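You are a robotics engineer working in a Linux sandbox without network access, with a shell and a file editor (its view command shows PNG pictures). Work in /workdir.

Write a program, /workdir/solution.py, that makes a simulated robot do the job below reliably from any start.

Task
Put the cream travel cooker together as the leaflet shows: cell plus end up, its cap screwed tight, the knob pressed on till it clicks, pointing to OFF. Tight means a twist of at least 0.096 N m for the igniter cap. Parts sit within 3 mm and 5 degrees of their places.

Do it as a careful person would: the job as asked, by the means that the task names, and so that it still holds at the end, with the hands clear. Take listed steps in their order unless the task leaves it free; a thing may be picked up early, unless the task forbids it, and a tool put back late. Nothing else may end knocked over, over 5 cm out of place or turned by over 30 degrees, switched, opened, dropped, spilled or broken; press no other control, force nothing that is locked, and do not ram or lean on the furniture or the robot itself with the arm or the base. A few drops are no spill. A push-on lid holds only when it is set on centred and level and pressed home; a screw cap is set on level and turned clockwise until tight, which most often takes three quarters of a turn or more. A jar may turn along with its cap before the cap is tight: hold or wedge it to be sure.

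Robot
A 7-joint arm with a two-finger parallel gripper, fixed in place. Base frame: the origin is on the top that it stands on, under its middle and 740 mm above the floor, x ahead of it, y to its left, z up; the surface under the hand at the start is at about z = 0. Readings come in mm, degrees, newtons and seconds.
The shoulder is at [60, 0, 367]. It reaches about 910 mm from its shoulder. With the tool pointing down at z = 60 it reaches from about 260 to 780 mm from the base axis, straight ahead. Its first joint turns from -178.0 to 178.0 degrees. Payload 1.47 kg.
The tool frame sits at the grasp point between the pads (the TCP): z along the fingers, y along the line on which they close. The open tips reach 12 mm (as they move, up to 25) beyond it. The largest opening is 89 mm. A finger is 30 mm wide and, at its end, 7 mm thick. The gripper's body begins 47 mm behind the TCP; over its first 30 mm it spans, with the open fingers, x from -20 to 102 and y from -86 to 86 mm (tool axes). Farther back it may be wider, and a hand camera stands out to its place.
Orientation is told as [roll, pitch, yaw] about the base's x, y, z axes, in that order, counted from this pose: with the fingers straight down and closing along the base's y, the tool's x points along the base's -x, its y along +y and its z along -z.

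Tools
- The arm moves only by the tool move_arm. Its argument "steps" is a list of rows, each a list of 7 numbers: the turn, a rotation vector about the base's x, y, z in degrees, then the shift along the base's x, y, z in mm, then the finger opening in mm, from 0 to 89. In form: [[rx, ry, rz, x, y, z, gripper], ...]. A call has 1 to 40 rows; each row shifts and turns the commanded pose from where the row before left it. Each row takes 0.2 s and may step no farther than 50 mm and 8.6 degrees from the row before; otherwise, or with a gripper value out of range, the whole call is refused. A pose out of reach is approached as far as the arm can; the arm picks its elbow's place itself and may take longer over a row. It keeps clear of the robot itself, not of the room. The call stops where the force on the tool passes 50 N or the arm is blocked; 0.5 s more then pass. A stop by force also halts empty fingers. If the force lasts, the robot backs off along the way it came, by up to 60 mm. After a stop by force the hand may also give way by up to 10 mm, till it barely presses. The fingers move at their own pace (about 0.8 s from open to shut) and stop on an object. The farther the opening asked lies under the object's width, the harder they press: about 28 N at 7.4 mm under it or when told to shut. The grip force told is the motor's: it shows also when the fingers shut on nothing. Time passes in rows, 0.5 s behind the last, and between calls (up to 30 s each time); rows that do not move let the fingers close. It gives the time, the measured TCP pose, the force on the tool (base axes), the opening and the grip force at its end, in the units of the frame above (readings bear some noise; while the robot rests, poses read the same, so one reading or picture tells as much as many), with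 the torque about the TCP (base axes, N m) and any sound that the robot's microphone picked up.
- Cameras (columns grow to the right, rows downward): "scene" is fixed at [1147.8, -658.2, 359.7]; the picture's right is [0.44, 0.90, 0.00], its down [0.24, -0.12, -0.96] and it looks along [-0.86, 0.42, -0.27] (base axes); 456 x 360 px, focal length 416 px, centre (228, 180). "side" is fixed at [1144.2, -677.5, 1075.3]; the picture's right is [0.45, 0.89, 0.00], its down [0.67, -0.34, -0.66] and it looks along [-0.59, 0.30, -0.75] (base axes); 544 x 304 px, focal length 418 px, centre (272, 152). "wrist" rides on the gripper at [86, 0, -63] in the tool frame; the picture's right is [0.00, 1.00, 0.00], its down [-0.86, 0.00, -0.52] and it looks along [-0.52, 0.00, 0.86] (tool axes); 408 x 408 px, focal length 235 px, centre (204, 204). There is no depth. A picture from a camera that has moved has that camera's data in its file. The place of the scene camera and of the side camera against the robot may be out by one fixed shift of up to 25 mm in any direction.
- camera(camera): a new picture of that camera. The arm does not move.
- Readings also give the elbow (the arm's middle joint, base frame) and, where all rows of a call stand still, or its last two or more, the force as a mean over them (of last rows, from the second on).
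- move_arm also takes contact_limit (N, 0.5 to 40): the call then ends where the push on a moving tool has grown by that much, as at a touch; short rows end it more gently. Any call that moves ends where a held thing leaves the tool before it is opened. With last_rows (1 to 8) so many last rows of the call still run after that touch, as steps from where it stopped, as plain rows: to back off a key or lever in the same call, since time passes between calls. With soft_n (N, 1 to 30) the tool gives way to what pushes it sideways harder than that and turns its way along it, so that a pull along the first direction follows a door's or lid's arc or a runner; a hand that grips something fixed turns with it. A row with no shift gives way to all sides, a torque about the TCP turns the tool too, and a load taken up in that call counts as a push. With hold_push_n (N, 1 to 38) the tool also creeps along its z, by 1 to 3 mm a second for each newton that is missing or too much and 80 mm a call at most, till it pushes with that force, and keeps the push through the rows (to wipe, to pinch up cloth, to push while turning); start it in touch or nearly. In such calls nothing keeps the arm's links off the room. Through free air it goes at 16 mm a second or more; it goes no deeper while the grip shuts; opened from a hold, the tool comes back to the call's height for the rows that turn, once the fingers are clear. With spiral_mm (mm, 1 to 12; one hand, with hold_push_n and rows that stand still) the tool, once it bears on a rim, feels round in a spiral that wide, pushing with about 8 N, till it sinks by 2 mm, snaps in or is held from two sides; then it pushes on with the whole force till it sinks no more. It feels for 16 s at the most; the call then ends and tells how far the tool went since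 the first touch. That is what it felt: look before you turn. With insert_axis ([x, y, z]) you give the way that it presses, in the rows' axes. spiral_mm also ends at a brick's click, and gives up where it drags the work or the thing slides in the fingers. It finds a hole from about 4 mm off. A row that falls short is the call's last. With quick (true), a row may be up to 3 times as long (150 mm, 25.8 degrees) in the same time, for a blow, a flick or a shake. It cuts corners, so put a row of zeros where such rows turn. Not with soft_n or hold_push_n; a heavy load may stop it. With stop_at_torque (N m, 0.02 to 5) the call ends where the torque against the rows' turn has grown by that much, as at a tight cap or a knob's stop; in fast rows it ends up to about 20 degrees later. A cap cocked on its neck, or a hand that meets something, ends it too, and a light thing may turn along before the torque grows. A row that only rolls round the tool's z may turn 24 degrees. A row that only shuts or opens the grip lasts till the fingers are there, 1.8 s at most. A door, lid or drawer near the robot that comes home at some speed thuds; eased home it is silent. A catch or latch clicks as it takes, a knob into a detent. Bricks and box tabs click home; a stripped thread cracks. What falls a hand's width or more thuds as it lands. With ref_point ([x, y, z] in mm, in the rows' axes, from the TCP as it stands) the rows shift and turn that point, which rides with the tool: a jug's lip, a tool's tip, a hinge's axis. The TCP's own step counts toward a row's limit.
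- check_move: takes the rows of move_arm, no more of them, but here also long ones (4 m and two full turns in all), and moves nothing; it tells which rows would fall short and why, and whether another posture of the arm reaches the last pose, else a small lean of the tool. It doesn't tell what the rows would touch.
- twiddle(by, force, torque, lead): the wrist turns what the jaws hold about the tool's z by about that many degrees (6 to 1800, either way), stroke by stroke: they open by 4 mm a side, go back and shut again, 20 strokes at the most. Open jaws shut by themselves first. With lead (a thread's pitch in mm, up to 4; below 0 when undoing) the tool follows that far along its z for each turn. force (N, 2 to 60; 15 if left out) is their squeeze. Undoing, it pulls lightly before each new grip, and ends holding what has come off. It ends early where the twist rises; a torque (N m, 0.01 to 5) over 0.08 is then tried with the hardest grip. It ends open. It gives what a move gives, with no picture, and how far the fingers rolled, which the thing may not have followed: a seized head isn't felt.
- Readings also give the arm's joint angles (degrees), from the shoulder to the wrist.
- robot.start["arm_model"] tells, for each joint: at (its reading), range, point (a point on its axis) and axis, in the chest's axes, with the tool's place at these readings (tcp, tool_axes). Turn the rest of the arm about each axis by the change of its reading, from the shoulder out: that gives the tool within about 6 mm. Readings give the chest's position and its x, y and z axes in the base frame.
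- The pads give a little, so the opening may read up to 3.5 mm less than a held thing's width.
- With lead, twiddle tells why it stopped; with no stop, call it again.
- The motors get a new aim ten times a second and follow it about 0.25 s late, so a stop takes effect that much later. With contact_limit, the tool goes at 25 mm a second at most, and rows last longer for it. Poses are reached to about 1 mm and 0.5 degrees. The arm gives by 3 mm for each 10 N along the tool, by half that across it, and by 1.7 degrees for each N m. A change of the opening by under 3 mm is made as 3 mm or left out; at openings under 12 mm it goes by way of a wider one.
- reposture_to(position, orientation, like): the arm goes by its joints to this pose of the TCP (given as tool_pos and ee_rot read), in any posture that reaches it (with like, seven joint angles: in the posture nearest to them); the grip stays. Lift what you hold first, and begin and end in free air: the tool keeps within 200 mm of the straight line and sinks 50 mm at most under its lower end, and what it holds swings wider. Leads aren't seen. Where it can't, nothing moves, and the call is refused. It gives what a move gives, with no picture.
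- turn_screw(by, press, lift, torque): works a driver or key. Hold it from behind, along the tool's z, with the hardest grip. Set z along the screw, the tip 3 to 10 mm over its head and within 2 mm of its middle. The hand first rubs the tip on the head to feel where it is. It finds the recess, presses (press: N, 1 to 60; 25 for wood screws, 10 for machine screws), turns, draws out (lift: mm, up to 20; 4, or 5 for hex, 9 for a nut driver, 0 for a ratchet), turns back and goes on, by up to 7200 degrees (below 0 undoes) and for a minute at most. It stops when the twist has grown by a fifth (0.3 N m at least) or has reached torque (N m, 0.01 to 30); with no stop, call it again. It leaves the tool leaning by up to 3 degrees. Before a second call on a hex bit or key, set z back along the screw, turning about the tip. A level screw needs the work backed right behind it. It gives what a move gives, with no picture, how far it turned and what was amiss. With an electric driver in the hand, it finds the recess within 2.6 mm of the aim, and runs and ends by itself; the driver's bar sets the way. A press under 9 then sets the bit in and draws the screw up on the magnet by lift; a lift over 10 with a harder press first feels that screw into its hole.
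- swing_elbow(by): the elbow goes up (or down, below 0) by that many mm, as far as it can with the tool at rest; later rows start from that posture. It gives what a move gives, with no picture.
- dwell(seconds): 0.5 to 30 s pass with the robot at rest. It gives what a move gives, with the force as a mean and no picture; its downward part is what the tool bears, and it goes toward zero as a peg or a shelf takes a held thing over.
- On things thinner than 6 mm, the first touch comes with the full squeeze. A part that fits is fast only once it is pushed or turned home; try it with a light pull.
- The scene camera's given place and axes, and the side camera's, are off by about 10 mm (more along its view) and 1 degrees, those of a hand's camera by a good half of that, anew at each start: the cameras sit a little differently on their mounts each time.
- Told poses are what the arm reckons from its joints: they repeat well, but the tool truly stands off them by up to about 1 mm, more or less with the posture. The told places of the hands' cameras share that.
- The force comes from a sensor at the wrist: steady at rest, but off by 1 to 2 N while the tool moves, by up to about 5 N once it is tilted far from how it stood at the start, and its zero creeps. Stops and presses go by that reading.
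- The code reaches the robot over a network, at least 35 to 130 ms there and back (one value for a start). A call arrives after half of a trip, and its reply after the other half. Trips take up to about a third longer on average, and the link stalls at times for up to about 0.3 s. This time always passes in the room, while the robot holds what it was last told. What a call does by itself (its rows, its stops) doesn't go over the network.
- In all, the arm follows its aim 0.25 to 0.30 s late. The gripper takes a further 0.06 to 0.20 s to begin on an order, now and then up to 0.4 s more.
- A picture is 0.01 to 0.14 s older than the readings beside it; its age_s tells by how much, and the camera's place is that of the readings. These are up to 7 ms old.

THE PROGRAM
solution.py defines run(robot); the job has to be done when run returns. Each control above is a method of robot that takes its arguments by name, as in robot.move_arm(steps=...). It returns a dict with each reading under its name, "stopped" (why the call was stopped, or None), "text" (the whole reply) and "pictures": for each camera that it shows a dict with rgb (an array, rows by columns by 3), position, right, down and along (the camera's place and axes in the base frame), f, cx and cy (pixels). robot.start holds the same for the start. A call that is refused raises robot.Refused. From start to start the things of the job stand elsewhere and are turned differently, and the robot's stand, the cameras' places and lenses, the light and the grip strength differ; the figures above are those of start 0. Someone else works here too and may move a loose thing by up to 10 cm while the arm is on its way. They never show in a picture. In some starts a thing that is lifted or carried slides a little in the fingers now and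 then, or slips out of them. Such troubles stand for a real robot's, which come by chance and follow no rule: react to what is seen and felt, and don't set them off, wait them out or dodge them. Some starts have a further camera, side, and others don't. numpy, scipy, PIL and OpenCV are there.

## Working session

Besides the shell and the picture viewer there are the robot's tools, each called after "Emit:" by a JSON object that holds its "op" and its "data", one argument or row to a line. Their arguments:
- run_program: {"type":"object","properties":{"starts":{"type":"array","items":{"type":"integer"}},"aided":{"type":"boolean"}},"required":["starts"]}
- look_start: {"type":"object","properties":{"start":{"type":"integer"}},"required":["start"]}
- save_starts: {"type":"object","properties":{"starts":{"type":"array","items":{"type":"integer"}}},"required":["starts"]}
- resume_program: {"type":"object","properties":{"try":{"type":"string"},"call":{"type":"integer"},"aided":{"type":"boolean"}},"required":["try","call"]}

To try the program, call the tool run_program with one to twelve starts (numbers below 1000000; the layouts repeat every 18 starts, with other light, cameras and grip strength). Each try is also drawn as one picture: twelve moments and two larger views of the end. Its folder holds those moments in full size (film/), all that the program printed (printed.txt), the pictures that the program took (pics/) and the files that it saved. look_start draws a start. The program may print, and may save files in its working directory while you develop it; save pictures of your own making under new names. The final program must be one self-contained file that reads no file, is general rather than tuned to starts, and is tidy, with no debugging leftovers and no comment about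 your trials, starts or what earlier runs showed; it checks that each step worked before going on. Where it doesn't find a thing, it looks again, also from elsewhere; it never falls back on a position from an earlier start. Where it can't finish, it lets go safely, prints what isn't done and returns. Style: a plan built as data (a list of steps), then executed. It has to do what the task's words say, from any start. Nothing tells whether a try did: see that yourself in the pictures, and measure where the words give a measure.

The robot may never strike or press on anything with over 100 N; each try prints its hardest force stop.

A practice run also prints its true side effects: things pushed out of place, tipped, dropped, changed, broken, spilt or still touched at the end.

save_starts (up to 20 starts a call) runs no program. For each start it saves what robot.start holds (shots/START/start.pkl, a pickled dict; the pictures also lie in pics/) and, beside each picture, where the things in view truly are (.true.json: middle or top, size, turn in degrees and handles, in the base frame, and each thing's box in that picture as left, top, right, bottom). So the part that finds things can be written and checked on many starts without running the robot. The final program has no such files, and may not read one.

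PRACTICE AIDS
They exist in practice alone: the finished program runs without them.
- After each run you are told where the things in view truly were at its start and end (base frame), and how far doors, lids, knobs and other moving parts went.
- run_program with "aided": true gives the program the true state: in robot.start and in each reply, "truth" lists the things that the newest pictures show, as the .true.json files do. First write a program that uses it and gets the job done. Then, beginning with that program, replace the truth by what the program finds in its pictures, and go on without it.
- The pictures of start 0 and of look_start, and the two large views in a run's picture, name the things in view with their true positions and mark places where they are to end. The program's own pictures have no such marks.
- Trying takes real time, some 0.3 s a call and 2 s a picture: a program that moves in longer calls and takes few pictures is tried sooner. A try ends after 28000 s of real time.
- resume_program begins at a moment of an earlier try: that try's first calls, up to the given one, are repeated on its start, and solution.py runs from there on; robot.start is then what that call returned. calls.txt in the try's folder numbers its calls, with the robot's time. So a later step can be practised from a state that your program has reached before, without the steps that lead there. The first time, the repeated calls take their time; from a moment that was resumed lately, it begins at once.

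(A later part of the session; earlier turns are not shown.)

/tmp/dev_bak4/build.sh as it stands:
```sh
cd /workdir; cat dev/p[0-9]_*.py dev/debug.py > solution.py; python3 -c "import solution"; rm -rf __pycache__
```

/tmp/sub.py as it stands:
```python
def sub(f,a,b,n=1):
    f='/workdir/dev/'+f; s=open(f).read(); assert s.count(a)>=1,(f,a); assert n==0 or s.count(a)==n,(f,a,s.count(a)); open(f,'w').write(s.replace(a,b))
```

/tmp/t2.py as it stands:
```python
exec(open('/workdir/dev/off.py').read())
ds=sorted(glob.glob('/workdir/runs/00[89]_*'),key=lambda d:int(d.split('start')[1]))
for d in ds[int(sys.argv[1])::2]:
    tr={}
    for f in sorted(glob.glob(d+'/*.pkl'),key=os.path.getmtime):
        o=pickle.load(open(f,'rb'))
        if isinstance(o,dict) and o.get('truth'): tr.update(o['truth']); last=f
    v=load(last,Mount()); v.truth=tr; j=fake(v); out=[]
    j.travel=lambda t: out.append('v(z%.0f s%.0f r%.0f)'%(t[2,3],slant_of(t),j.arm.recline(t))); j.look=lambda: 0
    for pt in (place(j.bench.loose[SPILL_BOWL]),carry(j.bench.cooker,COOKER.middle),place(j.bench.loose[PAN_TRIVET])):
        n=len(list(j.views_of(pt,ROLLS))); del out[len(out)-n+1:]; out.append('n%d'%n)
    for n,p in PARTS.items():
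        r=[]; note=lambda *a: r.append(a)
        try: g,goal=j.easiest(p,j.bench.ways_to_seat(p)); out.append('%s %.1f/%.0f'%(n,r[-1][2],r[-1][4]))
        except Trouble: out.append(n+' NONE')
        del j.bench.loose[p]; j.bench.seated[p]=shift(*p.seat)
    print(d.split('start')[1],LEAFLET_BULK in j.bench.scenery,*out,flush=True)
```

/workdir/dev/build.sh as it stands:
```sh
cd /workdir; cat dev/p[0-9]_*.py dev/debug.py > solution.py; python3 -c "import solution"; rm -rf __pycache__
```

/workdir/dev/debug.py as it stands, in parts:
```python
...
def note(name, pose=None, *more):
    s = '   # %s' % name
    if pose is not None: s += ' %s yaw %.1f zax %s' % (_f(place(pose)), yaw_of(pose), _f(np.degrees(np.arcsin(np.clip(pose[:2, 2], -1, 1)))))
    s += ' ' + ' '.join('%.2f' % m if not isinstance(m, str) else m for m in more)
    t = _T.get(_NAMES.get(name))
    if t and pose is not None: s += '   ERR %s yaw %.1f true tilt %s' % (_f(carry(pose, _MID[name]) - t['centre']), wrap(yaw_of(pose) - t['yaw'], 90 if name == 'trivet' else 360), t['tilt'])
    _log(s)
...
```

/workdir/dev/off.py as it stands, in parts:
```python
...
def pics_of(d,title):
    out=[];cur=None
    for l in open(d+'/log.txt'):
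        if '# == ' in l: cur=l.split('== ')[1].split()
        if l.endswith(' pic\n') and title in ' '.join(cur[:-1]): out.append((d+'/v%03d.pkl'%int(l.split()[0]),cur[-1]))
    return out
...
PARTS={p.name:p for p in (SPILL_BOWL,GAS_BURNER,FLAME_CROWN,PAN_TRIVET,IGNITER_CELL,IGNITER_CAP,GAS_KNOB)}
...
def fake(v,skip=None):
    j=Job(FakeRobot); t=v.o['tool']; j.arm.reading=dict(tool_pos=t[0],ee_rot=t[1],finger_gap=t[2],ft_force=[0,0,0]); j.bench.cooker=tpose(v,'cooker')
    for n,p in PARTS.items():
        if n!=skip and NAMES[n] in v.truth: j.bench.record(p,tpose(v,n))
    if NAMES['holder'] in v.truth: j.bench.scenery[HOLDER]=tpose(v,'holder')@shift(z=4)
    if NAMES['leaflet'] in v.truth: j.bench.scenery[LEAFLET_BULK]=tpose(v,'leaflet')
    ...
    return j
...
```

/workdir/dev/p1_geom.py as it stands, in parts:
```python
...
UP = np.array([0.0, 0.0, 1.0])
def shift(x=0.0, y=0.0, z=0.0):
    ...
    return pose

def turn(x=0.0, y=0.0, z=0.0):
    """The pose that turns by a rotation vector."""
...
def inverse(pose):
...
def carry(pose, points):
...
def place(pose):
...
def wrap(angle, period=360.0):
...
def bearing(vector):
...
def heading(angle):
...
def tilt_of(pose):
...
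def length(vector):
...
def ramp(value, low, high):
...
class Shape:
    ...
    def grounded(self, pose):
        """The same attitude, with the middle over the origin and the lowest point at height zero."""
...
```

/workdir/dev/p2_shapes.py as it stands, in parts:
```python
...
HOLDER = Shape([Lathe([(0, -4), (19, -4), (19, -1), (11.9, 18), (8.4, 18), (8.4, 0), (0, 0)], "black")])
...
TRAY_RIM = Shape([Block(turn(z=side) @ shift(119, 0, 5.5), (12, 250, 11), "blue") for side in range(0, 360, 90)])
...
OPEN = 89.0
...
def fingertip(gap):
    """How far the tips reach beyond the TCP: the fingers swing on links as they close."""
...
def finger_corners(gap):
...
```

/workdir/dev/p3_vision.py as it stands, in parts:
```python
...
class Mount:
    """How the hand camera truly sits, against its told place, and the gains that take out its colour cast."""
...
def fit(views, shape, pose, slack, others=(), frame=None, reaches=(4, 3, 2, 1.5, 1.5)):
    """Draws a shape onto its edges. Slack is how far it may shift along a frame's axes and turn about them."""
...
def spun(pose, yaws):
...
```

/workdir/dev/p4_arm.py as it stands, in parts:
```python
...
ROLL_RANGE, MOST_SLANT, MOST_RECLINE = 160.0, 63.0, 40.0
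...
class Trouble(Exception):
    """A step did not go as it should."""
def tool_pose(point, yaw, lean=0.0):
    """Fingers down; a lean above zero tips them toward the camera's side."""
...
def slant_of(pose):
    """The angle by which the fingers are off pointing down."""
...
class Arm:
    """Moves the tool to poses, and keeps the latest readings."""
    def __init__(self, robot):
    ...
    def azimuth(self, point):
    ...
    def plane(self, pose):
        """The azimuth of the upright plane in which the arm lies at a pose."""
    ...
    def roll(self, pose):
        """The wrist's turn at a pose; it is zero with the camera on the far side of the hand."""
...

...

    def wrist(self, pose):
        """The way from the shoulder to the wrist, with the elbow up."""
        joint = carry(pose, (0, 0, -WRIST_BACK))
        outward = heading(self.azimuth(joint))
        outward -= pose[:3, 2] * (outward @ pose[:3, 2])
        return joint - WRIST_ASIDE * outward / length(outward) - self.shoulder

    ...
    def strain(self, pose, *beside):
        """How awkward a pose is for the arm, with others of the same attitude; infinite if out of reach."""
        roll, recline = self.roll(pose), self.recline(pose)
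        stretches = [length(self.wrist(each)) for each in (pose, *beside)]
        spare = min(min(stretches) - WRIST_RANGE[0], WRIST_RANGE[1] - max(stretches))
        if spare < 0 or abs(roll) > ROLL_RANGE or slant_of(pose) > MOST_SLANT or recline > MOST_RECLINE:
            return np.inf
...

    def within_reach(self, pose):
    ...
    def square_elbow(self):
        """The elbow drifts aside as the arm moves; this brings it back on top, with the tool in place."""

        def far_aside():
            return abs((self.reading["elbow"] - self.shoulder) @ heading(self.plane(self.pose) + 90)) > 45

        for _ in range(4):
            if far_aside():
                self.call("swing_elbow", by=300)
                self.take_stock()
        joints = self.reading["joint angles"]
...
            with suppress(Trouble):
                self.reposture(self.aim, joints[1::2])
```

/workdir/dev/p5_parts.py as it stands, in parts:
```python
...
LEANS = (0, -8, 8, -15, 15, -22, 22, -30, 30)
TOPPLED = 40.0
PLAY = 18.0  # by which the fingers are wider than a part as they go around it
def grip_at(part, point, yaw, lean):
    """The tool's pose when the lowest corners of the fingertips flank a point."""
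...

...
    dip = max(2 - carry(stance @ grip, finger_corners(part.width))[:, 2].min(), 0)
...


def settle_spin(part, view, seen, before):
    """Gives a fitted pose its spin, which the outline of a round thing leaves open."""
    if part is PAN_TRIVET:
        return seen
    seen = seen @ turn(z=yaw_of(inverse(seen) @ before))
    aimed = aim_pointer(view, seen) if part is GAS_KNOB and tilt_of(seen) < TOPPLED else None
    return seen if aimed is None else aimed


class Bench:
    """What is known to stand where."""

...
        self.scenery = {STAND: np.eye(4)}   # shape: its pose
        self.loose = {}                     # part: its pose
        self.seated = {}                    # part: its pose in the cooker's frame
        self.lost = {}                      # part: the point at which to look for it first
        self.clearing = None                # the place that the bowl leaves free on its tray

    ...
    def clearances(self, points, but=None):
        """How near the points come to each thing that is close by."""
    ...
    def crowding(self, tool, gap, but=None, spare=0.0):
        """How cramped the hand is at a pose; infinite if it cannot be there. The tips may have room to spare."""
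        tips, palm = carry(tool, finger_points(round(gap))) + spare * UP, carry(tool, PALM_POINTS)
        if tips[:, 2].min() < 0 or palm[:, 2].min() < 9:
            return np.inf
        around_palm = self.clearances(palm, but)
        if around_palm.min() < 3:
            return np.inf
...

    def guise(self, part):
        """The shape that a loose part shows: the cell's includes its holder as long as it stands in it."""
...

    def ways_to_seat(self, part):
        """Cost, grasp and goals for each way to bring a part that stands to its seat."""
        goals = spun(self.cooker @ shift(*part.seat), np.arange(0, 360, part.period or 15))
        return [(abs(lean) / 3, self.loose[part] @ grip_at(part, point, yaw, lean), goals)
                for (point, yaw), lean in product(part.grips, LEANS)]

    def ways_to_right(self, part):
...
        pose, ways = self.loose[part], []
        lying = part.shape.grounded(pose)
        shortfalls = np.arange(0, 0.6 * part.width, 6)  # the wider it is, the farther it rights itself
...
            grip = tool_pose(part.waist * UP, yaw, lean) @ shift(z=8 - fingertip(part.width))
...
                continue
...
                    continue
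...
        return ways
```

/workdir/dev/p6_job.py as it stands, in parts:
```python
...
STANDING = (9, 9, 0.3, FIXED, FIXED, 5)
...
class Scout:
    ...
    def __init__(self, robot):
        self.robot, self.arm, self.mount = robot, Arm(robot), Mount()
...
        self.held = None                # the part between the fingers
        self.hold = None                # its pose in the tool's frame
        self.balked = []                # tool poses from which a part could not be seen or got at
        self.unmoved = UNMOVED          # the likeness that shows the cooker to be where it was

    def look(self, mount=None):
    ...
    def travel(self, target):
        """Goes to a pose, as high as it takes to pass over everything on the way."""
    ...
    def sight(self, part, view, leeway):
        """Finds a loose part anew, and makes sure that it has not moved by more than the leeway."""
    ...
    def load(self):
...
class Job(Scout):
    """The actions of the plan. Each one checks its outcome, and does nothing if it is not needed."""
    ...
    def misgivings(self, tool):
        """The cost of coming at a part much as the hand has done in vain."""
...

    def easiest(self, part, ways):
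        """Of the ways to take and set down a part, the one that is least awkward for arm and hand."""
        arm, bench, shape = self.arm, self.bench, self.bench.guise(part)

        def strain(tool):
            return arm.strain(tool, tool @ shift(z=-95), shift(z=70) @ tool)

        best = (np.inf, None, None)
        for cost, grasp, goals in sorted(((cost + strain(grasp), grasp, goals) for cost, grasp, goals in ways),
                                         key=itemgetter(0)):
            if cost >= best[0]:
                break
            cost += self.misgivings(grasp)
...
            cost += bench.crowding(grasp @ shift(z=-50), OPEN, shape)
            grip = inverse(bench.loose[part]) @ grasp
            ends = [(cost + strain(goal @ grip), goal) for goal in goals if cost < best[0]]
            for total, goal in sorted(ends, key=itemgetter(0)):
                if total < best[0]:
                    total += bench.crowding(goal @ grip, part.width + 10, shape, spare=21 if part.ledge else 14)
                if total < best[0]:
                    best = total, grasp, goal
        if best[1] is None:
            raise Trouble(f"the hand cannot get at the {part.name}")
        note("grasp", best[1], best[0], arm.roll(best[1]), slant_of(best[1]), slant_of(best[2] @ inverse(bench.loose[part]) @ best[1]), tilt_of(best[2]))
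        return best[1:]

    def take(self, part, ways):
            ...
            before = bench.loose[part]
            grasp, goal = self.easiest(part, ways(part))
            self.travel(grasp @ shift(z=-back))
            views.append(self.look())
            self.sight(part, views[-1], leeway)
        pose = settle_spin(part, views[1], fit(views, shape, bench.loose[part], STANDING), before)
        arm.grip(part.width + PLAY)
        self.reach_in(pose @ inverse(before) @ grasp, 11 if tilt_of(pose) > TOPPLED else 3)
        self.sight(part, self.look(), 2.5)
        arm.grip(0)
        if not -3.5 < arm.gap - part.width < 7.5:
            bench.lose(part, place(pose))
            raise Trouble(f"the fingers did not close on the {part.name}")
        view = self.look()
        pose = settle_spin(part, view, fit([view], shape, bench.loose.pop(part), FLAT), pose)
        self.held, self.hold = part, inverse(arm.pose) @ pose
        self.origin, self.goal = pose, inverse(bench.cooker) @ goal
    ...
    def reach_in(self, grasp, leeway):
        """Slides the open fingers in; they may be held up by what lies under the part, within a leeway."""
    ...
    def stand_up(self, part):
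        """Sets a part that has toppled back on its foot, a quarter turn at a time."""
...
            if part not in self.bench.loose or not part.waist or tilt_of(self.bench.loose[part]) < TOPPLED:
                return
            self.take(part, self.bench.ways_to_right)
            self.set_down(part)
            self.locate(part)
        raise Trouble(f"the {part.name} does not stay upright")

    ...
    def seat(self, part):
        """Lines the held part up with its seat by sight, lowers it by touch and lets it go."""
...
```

```bash
cd /workdir && python3 - <<'E'
exec(open('/tmp/sub.py').read())
sub('p4_arm.py','''    def wrist(self, pose):''','''    def heel(self, pose):
        """The angle by which the hand leans out of the arm's plane; much of it twists wrist and elbow."""
        return np.degrees(np.arcsin(abs(pose[:3, 2] @ heading(self.plane(pose) + 90))))

    def wrist(self, pose):''')
sub('p4_arm.py','''        return (roll / 90) ** 2 + 4 * ramp(spare, 40, 0) + 6 * ramp(recline, 20, MOST_RECLINE)
''','''        return ((roll / 90) ** 2 + 4 * ramp(spare, 40, 0) + 6 * ramp(recline, 20, MOST_RECLINE)
                + 30 * ramp(self.heel(pose), 15, 40))
''')
sub('p4_arm.py','if abs(joints[2]) > 15 and not far_aside():','if abs(joints[2]) > 15 and self.heel(self.aim) < 16 and not far_aside():')
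sub('p5_parts.py','''    def __init__(self):
        self.cooker = None
''','''    def __init__(self, shoulder):
        self.shoulder, self.cooker = shoulder, None
''')
sub('p6_job.py','''        self.robot, self.arm, self.mount, self.bench = robot, Arm(robot), Mount(), Bench()
''','''        self.robot, self.arm, self.mount = robot, Arm(robot), Mount()
        self.bench = Bench(self.arm.shoulder)
''')
sub('p5_parts.py','return 20 * np.sum(ramp(np.r_[self.clearances(tips, but), around_palm - 6], 12, -4) ** 2)',
 'return np.sum(np.maximum(12 - np.r_[self.clearances(tips, but), around_palm - 6], 0) ** 2) / 13')
s=open('/workdir/dev/p5_parts.py').read()
a=s.index('    def ways_to_right')
s=s[:a]+'''    def ways_to_right(self, part):
        """The same for a toppled part: onto its foot, or else onto its side so that the next turn is easy."""
        pose, ways = self.loose[part], []
        lying = part.shape.grounded(pose)
        shortfalls = np.arange(0, 0.6 * part.width, 6)  # the wider it is, the farther it rights itself
        for yaw, lean in product(range(0, 360, 30), range(-180, 180, 4)):
            grip = tool_pose(part.waist * UP, yaw, lean) @ shift(z=8 - fingertip(part.width))
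            if abs((pose @ grip)[2, 1]) > 0.06 or slant_of(pose @ grip) > MOST_SLANT:
                continue
            for tilt, short, side in product((0, 90), shortfalls, (0, 180)):
                rest = part.shape.grounded(turn(y=tilt + short) @ turn(z=side - yaw))
                if slant_of(rest @ grip) > MOST_SLANT:
                    continue
                grasp = pose @ off_the_ground(part, off_the_ground(part, grip, lying), rest)
                for rank, spot in enumerate((self.clearing, place(pose) - place(lying))):
                    outward = (spot - self.shoulder)[:2]
                    handy = bearing(outward if length(outward) < 400 else -outward)
                    goals = [shift(*spot) @ turn(z=handy + way) @ rest for way in range(0, 360, 20)]
                    cost = short / 2 + 6 * rank + tilt / 5
                    ways += [(cost, grasp, goals[:1]), (cost + tilt / 5, grasp, goals[1:])]
        return ways

'''
s=s.replace('''def settle_spin(''','''def off_the_ground(part, grip, stance):
    """The grip, raised so that the fingertips clear the ground on which the part rests."""
    dip = max(2 - carry(stance @ grip, finger_corners(part.width))[:, 2].min(), 0)
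    return inverse(stance) @ shift(z=dip) @ stance @ grip


def settle_spin(''')
open('/workdir/dev/p5_parts.py','w').write(s)
sub('p6_job.py','''        for _ in range(4):
            if part not in self.bench.loose''','''        for _ in range(6):
            if part not in self.bench.loose''')
E
sh dev/build.sh; cat > /tmp/t3.py <<'E'
exec(open('/workdir/dev/off.py').read())
rng=np.random.default_rng(int(sys.argv[1]))
for d in [['021_start36','021_start53'],['021_start37','021_start24']][int(sys.argv[1])]:
    d='/workdir/runs/'+d
    for n in ('burner','crown','cell','cap','knob'):
      f=[f for f,a in pics_of(d,n if n in('burner','crown') else 'cell') if a=='pick'][0]; v=load(f,Mount())
      for tilt in (90,90,180):
        j=fake(v,n); p=PARTS[n]; at=carry(j.bench.scenery[TRAY_RIM],[*rng.uniform(-90,90,2),4])
        for q in list(j.bench.loose):
            if length((place(j.bench.loose[q])-at)[:2])<60: del j.bench.loose[q]
        if length((place(j.bench.scenery[HOLDER])-at)[:2])<60: del j.bench.scenery[HOLDER]
        way=rng.uniform(0,360); j.bench.loose[p]=shift(*at)@p.shape.grounded(turn(z=way)@turn(y=tilt)); out=[]; t=time.time()
        for k in range(5):
            r=[]; note=lambda *a: r.append(a)
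            try: g,goal=j.easiest(p,j.bench.ways_to_right(p))
            except Trouble: out.append('NONE'); break
            e=goal@inverse(j.bench.loose[p])@g
            out.append('[c%.0f s%.0f/%.0f h%.0f/%.0f ->%.0f]'%(r[-1][2],slant_of(g),slant_of(e),j.arm.heel(g),j.arm.heel(e),tilt_of(goal)))
            if tilt_of(goal)<40: break
            j.bench.loose[p]=shift(*carry(goal,p.shape.middle)[:2],4)@p.shape.grounded(turn(z=bearing(goal[:3,2]))@turn(y=90))
        print(d[-2:],n,'r%.0f'%length((at-j.arm.shoulder)[:2]),'dir%.0f'%wrap(way-j.arm.azimuth(at)),tilt,*out,'%.0fs'%(time.time()-t),flush=True)
E
export OMP_NUM_THREADS=1 OPENBLAS_NUM_THREADS=1; (timeout 500 python3 /tmp/t3.py 0 > /tmp/o0 & timeout 500 python3 /tmp/t3.py 1 > /tmp/o1; wait); cat /tmp/o0 /tmp/o1;  (timeout 70 python3 /tmp/t2.py 0 & timeout 70 python3 /tmp/t2.py 1; wait) | sed 's/v([^)]*)//g'
```

```text
36 burner r676 dir48 90 [c20 s10/10 h8/0 ->90] [c16 s30/36 h0/15 ->24] 3s
36 burner r529 dir-1 90 [c18 s22/38 h0/16 ->30] 1s
36 burner r628 dir-137 180 [c35 s44/16 h17/0 ->120] [c16 s30/36 h0/15 ->24] 7s
36 crown r675 dir24 90 [c21 s14/14 h6/0 ->90] [c18 s14/14 h0/0 ->90] [c18 s14/14 h0/0 ->90] [c18 s14/14 h0/0 ->90] [c18 s14/14 h0/0 ->90] 10s
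36 crown r732 dir-63 90 [c37 s22/16 h21/0 ->96] [c18 s14/14 h0/0 ->90] [c18 s14/14 h0/0 ->90] [c18 s14/14 h0/0 ->90] [c18 s14/14 h0/0 ->90] 10s
36 crown r549 dir-137 180 [c55 s24/36 h15/16 ->120] [c21 s14/14 h5/0 ->90] [c18 s14/14 h0/0 ->90] [c18 s14/14 h0/0 ->90] [c18 s14/14 h0/0 ->90] 21s
36 cell r610 dir44 90 [c20 s2/2 h1/0 ->90] [c18 s14/14 h0/0 ->90] [c18 s14/14 h0/0 ->90] [c18 s14/14 h0/0 ->90] [c18 s14/14 h0/0 ->90] 4s
36 cell r559 dir-95 90 [c19 s14/14 h14/0 ->90] [c18 s14/14 h0/0 ->90] [c18 s14/14 h0/0 ->90] [c18 s14/14 h0/0 ->90] [c18 s14/14 h0/0 ->90] 4s
36 cell r661 dir31 180 [c52 s32/52 h19/0 ->96] [c36 s2/2 h0/0 ->90] [c36 s14/14 h0/0 ->90] [c36 s14/14 h0/0 ->90] [c36 s14/14 h0/0 ->90] 5s
36 cap r692 dir-101 90 [c28 s14/14 h14/0 ->90] [c18 s14/14 h0/0 ->90] [c18 s14/14 h0/0 ->90] [c18 s14/14 h0/0 ->90] [c18 s14/14 h0/0 ->90] 8s
36 cap r672 dir80 90 [c19 s14/14 h14/0 ->90] [c18 s14/14 h0/0 ->90] [c18 s14/14 h0/0 ->90] [c18 s14/14 h0/0 ->90] [c18 s14/14 h0/0 ->90] 7s
36 cap r664 dir141 180 [c31 s52/20 h11/0 ->108] [c18 s14/14 h0/0 ->90] [c18 s14/14 h0/0 ->90] [c18 s14/14 h0/0 ->90] [c18 s14/14 h0/0 ->90] 9s
36 knob r596 dir2 90 [c36 s10/10 h0/0 ->90] [c36 s14/14 h0/0 ->90] [c36 s14/14 h0/0 ->90] [c36 s14/14 h0/0 ->90] [c36 s14/14 h0/0 ->90] 6s
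36 knob r604 dir147 90 [c18 s10/10 h5/0 ->90] [c18 s14/14 h0/0 ->90] [c18 s14/14 h0/0 ->90] [c18 s14/14 h0/0 ->90] [c18 s14/14 h0/0 ->90] 8s
36 knob r663 dir173 180 [c54 s48/36 h7/15 ->96] [c21 s14/14 h5/0 ->90] [c18 s14/14 h0/0 ->90] [c18 s14/14 h0/0 ->90] [c18 s14/14 h0/0 ->90] 10s
53 burner r326 dir-148 90 [c19 s14/46 h9/15 ->30] 1s
53 burner r207 dir-58 90 [c21 s26/34 h15/13 ->30] 3s
53 burner r195 dir32 180 [c49 s28/50 h9/16 ->102] [c34 s10/2 h6/0 ->102] [c17 s10/56 h0/17 ->24] 10s
53 crown r325 dir168 90 [c36 s38/38 h5/0 ->90] [c36 s38/38 h0/0 ->90] [c36 s38/38 h0/0 ->90] [c36 s38/38 h0/0 ->90] [c36 s38/38 h0/0 ->90] 6s
53 crown r320 dir9 90 [c6 s42/42 h4/15 ->6] 1s
53 crown r316 dir36 180 [c43 s52/38 h17/7 ->90] [c36 s38/38 h7/7 ->90] [c36 s38/38 h7/7 ->90] [c36 s38/38 h7/7 ->90] [c36 s38/38 h7/7 ->90] 12s
53 cell r301 dir-121 90 [c20 s14/14 h13/0 ->90] [c18 s18/18 h0/0 ->90] [c18 s18/18 h0/0 ->90] [c18 s18/18 h0/0 ->90] [c18 s18/18 h0/0 ->90] 2s
53 cell r184 dir145 90 [c43 s26/26 h9/11 ->90] [c36 s18/18 h9/0 ->90] [c36 s18/18 h0/0 ->90] [c36 s18/18 h0/0 ->90] [c36 s18/18 h0/0 ->90] 2s
53 cell r242 dir-11 180 [c48 s48/36 h20/14 ->96] [c36 s18/18 h9/0 ->90] [c36 s18/18 h0/0 ->90] [c36 s18/18 h0/0 ->90] [c36 s18/18 h0/0 ->90] 5s
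53 cap r181 dir180 90 [c36 s34/34 h0/7 ->90] [c36 s34/34 h7/7 ->90] [c36 s34/34 h7/7 ->90] [c36 s34/34 h7/7 ->90] [c36 s34/34 h7/7 ->90] 4s
53 cap r240 dir0 90 [c12 s30/48 h0/15 ->12] 1s
53 cap r290 dir-104 180 [c49 s32/46 h16/15 ->102] [c34 s6/6 h3/0 ->102] [c25 s6/6 h0/0 ->90] [c25 s6/6 h0/0 ->90] [c25 s6/6 h0/0 ->90] 10s
53 knob r258 dir-78 90 [c19 s18/54 h16/16 ->18] 1s
53 knob r220 dir-102 90 [c36 s14/4 h13/0 ->108] [c24 s6/6 h0/0 ->90] [c24 s6/6 h0/0 ->90] [c24 s6/6 h0/0 ->90] [c24 s6/6 h0/0 ->90] 6s
53 knob r347 dir-110 180 [c46 s36/48 h16/15 ->96] [c35 s14/4 h7/0 ->108] [c24 s6/6 h0/0 ->90] [c24 s6/6 h0/0 ->90] [c24 s6/6 h0/0 ->90] 9s
37 burner r253 dir49 90 [c11 s46/38 h19/0 ->6] 2s
37 burner r297 dir121 90 [c20 s2/2 h2/0 ->90] [c14 s34/38 h0/16 ->18] 3s
37 burner r291 dir172 180 [c50 s36/36 h14/0 ->108] [c36 s30/30 h0/0 ->90] [c36 s30/30 h0/0 ->90] [c36 s30/30 h0/0 ->90] [c36 s30/30 h0/0 ->90] 16s
37 crown r345 dir-165 90 [c36 s2/2 h0/0 ->90] [c36 s30/30 h0/0 ->90] [c36 s30/30 h0/0 ->90] [c36 s30/30 h0/0 ->90] [c36 s30/30 h0/0 ->90] 9s
37 crown r297 dir105 90 [c19 s14/14 h14/0 ->90] [c16 s34/32 h0/14 ->24] 3s
37 crown r369 dir125 180 [c38 s28/50 h12/0 ->102] [c15 s26/52 h0/0 ->12] 8s
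37 cell r379 dir-103 90 [c19 s14/14 h14/0 ->90] [c10 s30/60 h0/19 ->0] 1s
37 cell r340 dir-17 90 [c10 s34/50 h7/18 ->6] 1s
37 cell r230 dir171 180 [c45 s40/44 h14/17 ->96] [c20 s6/6 h4/0 ->90] [c18 s26/26 h0/0 ->90] [c18 s26/26 h0/0 ->90] [c18 s26/26 h0/0 ->90] 4s
37 cap r384 dir-27 90 [c6 s34/56 h11/0 ->0] 1s
37 cap r365 dir-158 90 [c21 s14/14 h6/0 ->90] [c18 s26/26 h0/0 ->90] [c18 s26/26 h0/0 ->90] [c18 s26/26 h0/0 ->90] [c18 s26/26 h0/0 ->90] 7s
37 cap r265 dir-50 180 [c50 s44/28 h16/0 ->108] [c36 s26/26 h0/0 ->90] [c36 s26/26 h0/0 ->90] [c36 s26/26 h0/0 ->90] [c36 s26/26 h0/0 ->90] 11s
37 knob r367 dir161 90 [c21 s14/14 h5/0 ->90] [c18 s26/26 h0/0 ->90] [c18 s26/26 h0/0 ->90] [c18 s26/26 h0/0 ->90] [c18 s26/26 h0/0 ->90] 7s
37 knob r351 dir-55 90 [c19 s2/2 h2/0 ->90] [c18 s26/26 h0/0 ->90] [c18 s26/26 h0/0 ->90] [c18 s26/26 h0/0 ->90] [c18 s26/26 h0/0 ->90] 7s
37 knob r336 dir-79 180 [c48 s56/28 h20/0 ->96] [c36 s26/26 h0/0 ->90] [c36 s26/26 h0/0 ->90] [c36 s26/26 h0/0 ->90] [c36 s26/26 h0/0 ->90] 10s
24 burner r255 dir-92 90 [c17 s18/54 h17/16 ->18] 1s
24 burner r201 dir-100 90 [c47 s26/26 h21/6 ->90] [c36 s38/38 h7/7 ->90] [c36 s38/38 h7/7 ->90] [c36 s38/38 h7/7 ->90] [c36 s38/38 h7/7 ->90] 7s
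24 burner r321 dir-82 180 [c50 s52/38 h18/14 ->90] [c36 s14/4 h8/0 ->108] [c19 s26/52 h0/16 ->12] 11s
24 crown r332 dir-44 90 [c18 s30/48 h15/15 ->12] 2s
24 crown r210 dir147 90 [c36 s10/8 h5/0 ->108] [c22 s10/10 h0/0 ->90] [c22 s10/10 h0/0 ->90] [c22 s10/10 h0/0 ->90] [c22 s10/10 h0/0 ->90] 8s
24 crown r345 dir-122 180 [c44 s36/48 h1/15 ->96] [c36 s10/8 h5/0 ->108] [c4 s38/52 h0/16 ->0] 9s
24 cell r207 dir86 90 [c23 s42/42 h29/14 ->6] 1s
24 cell r232 dir-61 90 [c37 s2/8 h2/0 ->96] [c18 s18/18 h0/0 ->90] [c18 s18/18 h0/0 ->90] [c18 s18/18 h0/0 ->90] [c18 s18/18 h0/0 ->90] 3s
24 cell r338 dir158 180 [c44 s40/44 h9/15 ->96] [c36 s26/26 h11/6 ->90] [c36 s18/18 h4/0 ->90] [c36 s18/18 h0/0 ->90] [c36 s18/18 h0/0 ->90] 3s
24 cap r287 dir-164 90 [c37 s26/26 h5/6 ->90] [c36 s34/34 h7/7 ->90] [c36 s34/34 h7/7 ->90] [c36 s34/34 h7/7 ->90] [c36 s34/34 h7/7 ->90] 4s
24 cap r231 dir-11 90 [c39 s2/8 h0/0 ->96] [c27 s10/10 h0/0 ->90] [c27 s10/10 h0/0 ->90] [c27 s10/10 h0/0 ->90] [c27 s10/10 h0/0 ->90] 6s
24 cap r206 dir-143 180 [c44 s36/48 h8/15 ->96] [c36 s10/8 h5/0 ->108] [c27 s10/10 h0/0 ->90] [c27 s10/10 h0/0 ->90] [c27 s10/10 h0/0 ->90] 9s
24 knob r208 dir85 90 [c22 s38/52 h27/16 ->0] 1s
24 knob r346 dir-74 90 [c27 s10/10 h10/0 ->90] [c8 s38/46 h0/15 ->6] 2s
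24 knob r280 dir124 180 [c42 s48/36 h15/0 ->96] [c36 s38/38 h0/0 ->90] [c36 s38/38 h0/0 ->90] [c36 s38/38 h0/0 ->90] [c36 s38/38 h0/0 ->90] 7s
0 True  n3  n3  n3 bowl 0.0/0 burner 2.3/0 crown 6.3/15 trivet 0.0/0 cell 0.0/0 cap 3.8/8 knob 6.5/15
1 True  n3  n3  n3 bowl 0.0/0 burner 5.0/15 crown 0.2/0 trivet 11.2/22 cell 0.0/0 cap 0.9/0 knob 7.4/0
2 True  n3  n3  n3 bowl 0.1/0 burner 6.5/15 crown 5.3/0 trivet 5.4/8 cell 0.1/0 cap 0.0/0 knob 1.5/0
3 True  n3  n3  n3 bowl 0.0/0 burner 5.1/15 crown 4.6/0 trivet 9.6/22 cell 0.0/0 cap 0.0/0 knob 2.3/0
5 True  n3  n3  n3 bowl 0.1/0 burner 7.0/15 crown 5.8/0 trivet 10.1/22 cell 0.0/0 cap 6.9/15 knob 0.0/0
6 True  n3  n3  n3 bowl 1.8/0 burner 5.0/15 crown 0.8/0 trivet 0.1/0 cell 0.0/0 cap 6.3/0 knob 7.4/8
8 True  n3  n3  n3 bowl 0.0/0 burner 5.7/15 crown 5.0/0 trivet 6.5/8 cell 0.0/0 cap 0.0/0 knob 1.0/0
9 True  n3  n3  n3 bowl 0.2/0 burner 8.0/22 crown 3.5/0 trivet 7.0/8 cell 0.0/0 cap 0.0/0 knob 8.0/8
12 True  n3  n3  n3 bowl 0.1/0 burner 5.5/15 crown 4.3/0 trivet 5.8/8 cell 0.0/0 cap 0.0/0 knob 0.0/0
14 True  n3  n3  n3 bowl 0.0/0 burner 0.0/0 crown 6.4/15 trivet 0.2/0 cell 0.0/0 cap 0.2/0 knob 5.9/15
16 True  n3  n3  n3 bowl 0.0/0 burner 5.2/15 crown 5.4/0 trivet 11.3/22 cell 0.0/0 cap 0.0/0 knob 0.0/0
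33 True  n3  n3  n3 bowl 1.6/0 burner 5.7/15 crown 5.2/0 trivet 0.1/0 cell 0.0/0 cap 0.0/0 knob 3.1/0
```

```bash
cd /workdir && cat > /tmp/t4.py <<'E'
exec(open('/workdir/dev/off.py').read())
n=sys.argv[1]; p=PARTS[n]
for r in (190,230,280,340,400,460,520,580,640,700):
    out=[]
    for way in range(0,181,20):
        j=Job(FakeRobot); at=j.arm.shoulder*[1,1,0]+r*heading(-10); j.bench.clearing=j.arm.shoulder*[1,1,0]+min(r,580)*heading(-10)
        j.bench.loose[p]=shift(*at)@p.shape.grounded(turn(z=way-10)@turn(y=90)); rr=[]; note=lambda *a: rr.append(a)
        try:
            g,goal=j.easiest(p,[w for w in j.bench.ways_to_right(p) if tilt_of(w[2][0])<40]); out.append('%3.0f/%2.0f'%(rr[-1][2],j.arm.heel(g)))
        except Trouble: out.append('   -  ')
    print(n,r,*out,flush=True)
E
export OMP_NUM_THREADS=1 OPENBLAS_NUM_THREADS=1; (timeout 500 python3 /tmp/t4.py cell > /tmp/o0 & timeout 500 python3 /tmp/t4.py crown > /tmp/o1; wait); cat /tmp/o0 /tmp/o1
```

```text
cell 190  11/ 0  11/ 6   6/14  11/22  18/28  25/34    -      -      -      -  
cell 230   5/ 0   5/ 7   4/16  11/20  18/25  25/30  35/44    -      -      -  
cell 280   7/ 0   7/ 7   6/18  12/15  16/19  20/22  23/22    -      -      -  
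cell 340   9/ 0   9/ 8   8/19  14/16  19/20  22/22  22/21  20/18    -      -  
cell 400   0/ 0   0/ 8   0/15   7/16  12/20  14/22  14/21   9/17   5/14   5/ 0
cell 460   0/ 0   0/ 8   0/15   5/17  10/20  12/22  12/21   7/17   3/14   0/ 0
cell 520   3/ 0   3/ 6   2/15   6/17  10/21  12/22  11/21   7/16   3/13   3/ 0
cell 580    -      -     6/12   6/17  10/21  12/22  11/21   6/16   3/15   3/ 0
cell 640    -      -      -      -    12/21  12/22  11/20   6/16   3/14   3/ 0
cell 700    -      -      -      -      -    16/22  11/20   6/16   3/14   3/ 0
crown 190   6/ 0   6/ 7   6/13  11/19  18/25  28/36    -      -      -      -  
crown 230   5/ 0   5/ 7   5/14  11/19  17/18  24/21  38/44    -      -      -  
crown 280   7/ 0   7/ 8   7/15  14/15  18/16  20/14  23/13  27/ 4  28/ 2    -  
crown 340   8/ 0   8/ 8   9/20  17/16  20/17  21/14  22/13  21/14  24/ 8    -  
crown 400   0/ 0   0/ 9   1/16   8/16  12/17  13/14  13/17  11/17   8/14   9/ 0
crown 460   1/ 0   0/ 8   2/16   8/17  12/17  13/14  13/17  10/17   4/16   0/ 0
crown 520   6/ 0   6/ 6   5/15   9/17  12/17  13/14  13/17  10/16   3/15   3/ 0
crown 580  12/ 0  11/ 5   9/12   9/17  12/17  13/14  12/17   9/16   3/15   3/ 0
crown 640  16/ 0  15/ 3  14/ 6  13/14  12/17  13/14  12/17   9/16   3/14   3/ 0
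crown 700    -      -      -      -      -    16/14  13/16   9/16   3/14   3/ 0
```

```bash
cd /workdir && python3 - <<'E'
exec(open('/tmp/sub.py').read())
sub('p5_parts.py','''    def __init__(self, shoulder):
        self.shoulder, self.cooker = shoulder, None
''','''    def __init__(self):
        self.cooker = None
''')
sub('p6_job.py','''        self.robot, self.arm, self.mount = robot, Arm(robot), Mount()
        self.bench = Bench(self.arm.shoulder)
''','''        self.robot, self.arm, self.mount, self.bench = robot, Arm(robot), Mount(), Bench()
''')
s=open('/workdir/dev/p5_parts.py').read()
s=s[:s.index('\n    def ways_to_seat')]+'\n\n'
a=s.index('def off_the_ground'); b=s.index('def settle_spin')
s=s[:a]+'''def ways_to_tip(part, pose, tilt, sites):
    """Cost, grip and goals for each way to tip a part to a tilt. Sites are a cost and frames on the ground."""

    def off_the_ground(grip, stance):
        dip = max(2 - carry(stance @ grip, finger_corners(part.width))[:, 2].min(), 0)
        return inverse(stance) @ shift(z=dip) @ stance @ grip

    lying, ways = part.shape.grounded(pose), []
    shortfalls = [0] if tilt else np.arange(0, 4 + part.width / 3, 6)  # the wider it is, the farther it rights itself
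    for yaw, lean in product(range(0, 360, 30), range(-180, 180, 4)):
        grip = tool_pose(part.waist * UP, yaw, lean) @ shift(z=8 - fingertip(part.width))
        if abs((pose @ grip)[2, 1]) > 0.06 or slant_of(pose @ grip) > MOST_SLANT:
            continue
        for short, side in product(shortfalls, (0, 180)):
            rest = turn(y=tilt + short) @ turn(z=side - yaw)
            if slant_of(rest @ grip) < MOST_SLANT:
                rest = part.shape.grounded(rest)
                raised = off_the_ground(off_the_ground(grip, lying), rest)
                ways += [(cost + short / 2, raised, [frame @ rest for frame in frames]) for cost, frames in sites]
    return ways


'''+s[b:]
open('/workdir/dev/p5_parts.py','w').write(s)
s=open('/workdir/dev/p6_job.py').read()
a=s.index('    def easiest'); b=s.index('        self.sight(part, self.look(), 2.5)')
s=s[:a]+'''    def ways_to_seat(self, part, _pose):
        """Cost, grip and goals for each way to bring a part that stands to its seat."""
        goals = spun(self.bench.cooker @ shift(*part.seat), np.arange(0, 360, part.period or 15))
        return [(abs(lean) / 3, grip_at(part, *grip, lean), goals) for grip, lean in product(part.grips, LEANS)]

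    def ways_to_stand(self, part, pose):
        """The same from its side onto its foot, in the clearing or where it lies."""
        spots = ((0, self.bench.clearing), (6, place(pose) - place(part.shape.grounded(pose))))
        return ways_to_tip(part, pose, 0, [(cost, spun(shift(*at), range(0, 360, 20))) for cost, at in spots])

    def ways_to_right(self, part, pose):
        """These, and the ways to lay it in the clearing first so that it is easy to stand up from there."""
        lying = part.shape.grounded(turn(y=90))
        sites = [(15 + self.easiest(part, frame @ lying, self.ways_to_stand)[0], [frame])
                 for frame in spun(shift(*self.bench.clearing), range(0, 360, 30))]
        return self.ways_to_stand(part, pose) + ways_to_tip(part, pose, 90, sites)

    def easiest(self, part, pose, ways):
        """Cost, grip and goal of the way that is least awkward for arm and hand."""
        arm, bench, shape = self.arm, self.bench, self.bench.guise(part)

        def strain(tool):
            return arm.strain(tool, tool @ shift(z=-95), shift(z=70) @ tool)

        best = (np.inf, None, None)
        ways = [(cost + strain(pose @ grip), grip, goals) for cost, grip, goals in ways(part, pose)]
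        for cost, grip, goals in sorted(ways, key=itemgetter(0)):
            if cost >= best[0]:
                break
            grasp = pose @ grip
            cost += self.misgivings(grasp) + bench.crowding(grasp @ shift(z=-50), OPEN, shape)
            cost += max(bench.crowding(grasp, part.width + play, shape) for play in (0, PLAY))
            ends = [(cost + strain(goal @ grip), goal) for goal in goals if cost < best[0]]
            for total, goal in sorted(ends, key=itemgetter(0)):
                if total < best[0]:
                    total += bench.crowding(goal @ grip, part.width + 10, shape, spare=21 if part.ledge else 14)
                if total < best[0]:
                    best = total, grip, goal
        return best

    def take(self, part, ways):
        """Closes in on a loose part, looking again at each stage, then grips and lifts it."""
        arm, bench, views = self.arm, self.bench, []
        shape, arm.opening = bench.guise(part), OPEN
        for back, leeway in ((95, 30), (50, 3)):
            before = bench.loose[part]
            cost, grip, goal = self.easiest(part, before, ways)
            if cost == np.inf:
                raise Trouble(f"the hand cannot get at the {part.name}")
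            note("grasp", before @ grip, cost, arm.roll(before @ grip), slant_of(before @ grip), slant_of(goal @ grip), tilt_of(goal))
            self.travel(before @ grip @ shift(z=-back))
            views.append(self.look())
            self.sight(part, views[-1], leeway)
        pose = settle_spin(part, views[1], fit(views, shape, bench.loose[part], STANDING), before)
        arm.grip(part.width + PLAY)
        self.reach_in(pose @ grip, 11 if tilt_of(pose) > TOPPLED else 3)
'''+s[b:]
open('/workdir/dev/p6_job.py','w').write(s)
sub('p6_job.py','self.bench.ways_to','self.ways_to',0)
t=open('/tmp/t3.py').read()
t=t.replace('''            try: g,goal=j.easiest(p,j.bench.ways_to_right(p))
            except Trouble: out.append('NONE'); break
''','''            c,g,goal=j.easiest(p,j.bench.loose[p],j.ways_to_right); r=[(0,0,c)]
            if g is None: out.append('NONE'); break
            g=j.bench.loose[p]@g
''')
open('/tmp/t3.py','w').write(t)
E
sh dev/build.sh; export OMP_NUM_THREADS=1 OPENBLAS_NUM_THREADS=1; (timeout 570 python3 /tmp/t3.py 0 > /tmp/o0 & timeout 570 python3 /tmp/t3.py 1 > /tmp/o1; wait); cat /tmp/o0 /tmp/o1
```

```text
36 burner r676 dir48 90 [c33 s10/10 h8/9 ->90] [c18 s26/46 h19/11 ->18] 14s
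36 burner r529 dir-1 90 [c15 s26/46 h0/11 ->18] 8s
36 burner r628 dir-137 180 [c106 s36/54 h30/49 ->90] [c34 s14/14 h14/7 ->90] [c18 s26/46 h16/11 ->18] 27s
36 crown r675 dir24 90 [c48 s6/6 h3/3 ->90] [c30 s30/42 h18/10 ->18] 21s
36 crown r732 dir-63 90 [c63 s22/22 h21/10 ->90] [c30 s30/42 h18/10 ->18] 20s
36 crown r549 dir-137 180 [c122 s52/38 h40/25 ->90] [c42 s18/54 h8/49 ->18] 26s
36 cell r610 dir44 90 [c64 s10/10 h7/8 ->90] [c49 s30/54 h22/49 ->6] 13s
36 cell r559 dir-95 90 [c64 s14/14 h14/7 ->90] [c48 s30/54 h19/49 ->6] 13s
36 cell r661 dir31 180 [c134 s56/34 h34/33 ->90] [c63 s30/54 h23/49 ->6] 15s
36 cap r692 dir-101 90 [c29 s22/56 h22/6 ->12] 9s
36 cap r672 dir80 90 [c60 s14/14 h14/7 ->90] [c44 s26/52 h16/47 ->12] 20s
36 cap r664 dir141 180 [c95 s56/34 h12/22 ->90] [c53 s22/56 h10/50 ->12] 21s
36 knob r596 dir2 90 [c59 s10/10 h0/8 ->90] [c44 s26/52 h20/48 ->12] 20s
36 knob r604 dir147 90 [c38 s46/32 h31/20 ->12] 9s
36 knob r663 dir173 180 [c110 s52/38 h8/37 ->90] [c54 s26/52 h20/48 ->12] 20s
53 burner r326 dir-148 90 [c22 s10/62 h6/21 ->18] 5s
53 burner r207 dir-58 90 [c26 s26/46 h15/15 ->18] 9s
53 burner r195 dir32 180 [c99 s28/62 h9/41 ->90] [c35 s18/18 h15/8 ->90] [c12 s30/54 h11/20 ->6] 27s
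53 crown r325 dir168 90 [c30 s10/10 h2/5 ->90] [c9 s42/36 h14/3 ->12] 15s
53 crown r320 dir9 90 [c8 s38/52 h4/19 ->0] 7s
53 crown r316 dir36 180 [c81 s56/34 h18/21 ->90] [c50 s42/42 h37/18 ->6] 17s
53 cell r301 dir-121 90 [c24 s14/14 h13/7 ->90] [c6 s46/38 h14/10 ->6] 8s
53 cell r184 dir145 90 [c59 s22/22 h9/19 ->90] [c30 s34/50 h29/18 ->6] 8s
53 cell r242 dir-11 180 [c109 s56/34 h21/22 ->90] [c56 s18/18 h14/16 ->90] [c30 s34/50 h29/18 ->6] 16s
53 cap r181 dir180 90 [c69 s22/22 h0/16 ->90] [c51 s42/36 h37/10 ->12] 11s
53 cap r240 dir0 90 [c13 s30/48 h0/19 ->12] 5s
53 cap r290 dir-104 180 [c88 s56/34 h22/21 ->90] [c51 s42/36 h37/10 ->12] 13s
53 knob r258 dir-78 90 [c21 s22/56 h19/20 ->12] 6s
53 knob r220 dir-102 90 [c48 s30/30 h27/12 ->90] [c10 s38/52 h13/19 ->0] 13s
53 knob r347 dir-110 180 [c92 s56/34 h20/21 ->90] [c55 s18/18 h14/16 ->90] [c29 s38/52 h31/19 ->0] 20s
37 burner r253 dir49 90 [c11 s46/38 h19/1 ->6] 8s
37 burner r297 dir121 90 [c27 s2/2 h2/0 ->90] [c11 s38/40 h1/15 ->12] 15s
37 burner r291 dir172 180 [c72 s28/62 h7/57 ->90] [c23 s30/42 h20/1 ->18] 18s
37 crown r345 dir-165 90 [c40 s10/10 h2/9 ->90] [c23 s46/26 h25/1 ->18] 22s
37 crown r297 dir105 90 [c34 s62/28 h51/1 ->0] 11s
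37 crown r369 dir125 180 [c71 s56/34 h18/20 ->90] [c37 s10/10 h9/0 ->90] [c20 s34/44 h1/24 ->12] 34s
37 cell r379 dir-103 90 [c20 s22/62 h22/18 ->6] 4s
37 cell r340 dir-17 90 [c8 s34/50 h7/17 ->6] 5s
37 cell r230 dir171 180 [c75 s36/54 h13/41 ->90] [c28 s34/50 h31/17 ->6] 15s
37 cap r384 dir-27 90 [c6 s34/56 h11/18 ->0] 5s
37 cap r365 dir-158 90 [c25 s26/58 h14/20 ->6] 11s
37 cap r265 dir-50 180 [c85 s56/34 h23/20 ->90] [c40 s10/10 h9/1 ->90] [c24 s30/48 h1/25 ->12] 31s
37 knob r367 dir161 90 [c43 s22/56 h10/53 ->12] 9s
37 knob r351 dir-55 90 [c42 s2/2 h2/0 ->90] [c26 s34/44 h1/24 ->12] 22s
37 knob r336 dir-79 180 [c75 s56/34 h20/20 ->90] [c39 s10/10 h9/0 ->90] [c23 s30/48 h1/25 ->12] 28s
24 burner r255 dir-92 90 [c20 s18/54 h17/19 ->18] 6s
24 burner r201 dir-100 90 [c56 s34/38 h28/9 ->18] 7s
24 burner r321 dir-82 180 [c74 s52/38 h18/31 ->90] [c23 s26/46 h21/18 ->18] 13s
24 crown r332 dir-44 90 [c19 s14/58 h8/19 ->18] 7s
24 crown r210 dir147 90 [c55 s22/22 h8/19 ->90] [c27 s34/56 h28/19 ->0] 14s
24 crown r345 dir-122 180 [c105 s36/54 h1/26 ->90] [c56 s22/22 h16/19 ->90] [c27 s34/56 h28/19 ->0] 22s
24 cell r207 dir86 90 [c20 s30/60 h24/19 ->0] 4s
24 cell r232 dir-61 90 [c29 s18/18 h13/8 ->90] [c9 s30/60 h11/19 ->0] 7s
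24 cell r338 dir158 180 NONE 6s
24 cap r287 dir-164 90 NONE 5s
24 cap r231 dir-11 90 [c55 s10/10 h2/5 ->90] [c8 s34/56 h12/19 ->0] 10s
24 cap r206 dir-143 180 NONE 6s
24 knob r208 dir85 90 [c20 s34/56 h25/19 ->0] 5s
24 knob r346 dir-74 90 [c28 s22/56 h19/19 ->12] 5s
24 knob r280 dir124 180 NONE 7s
```

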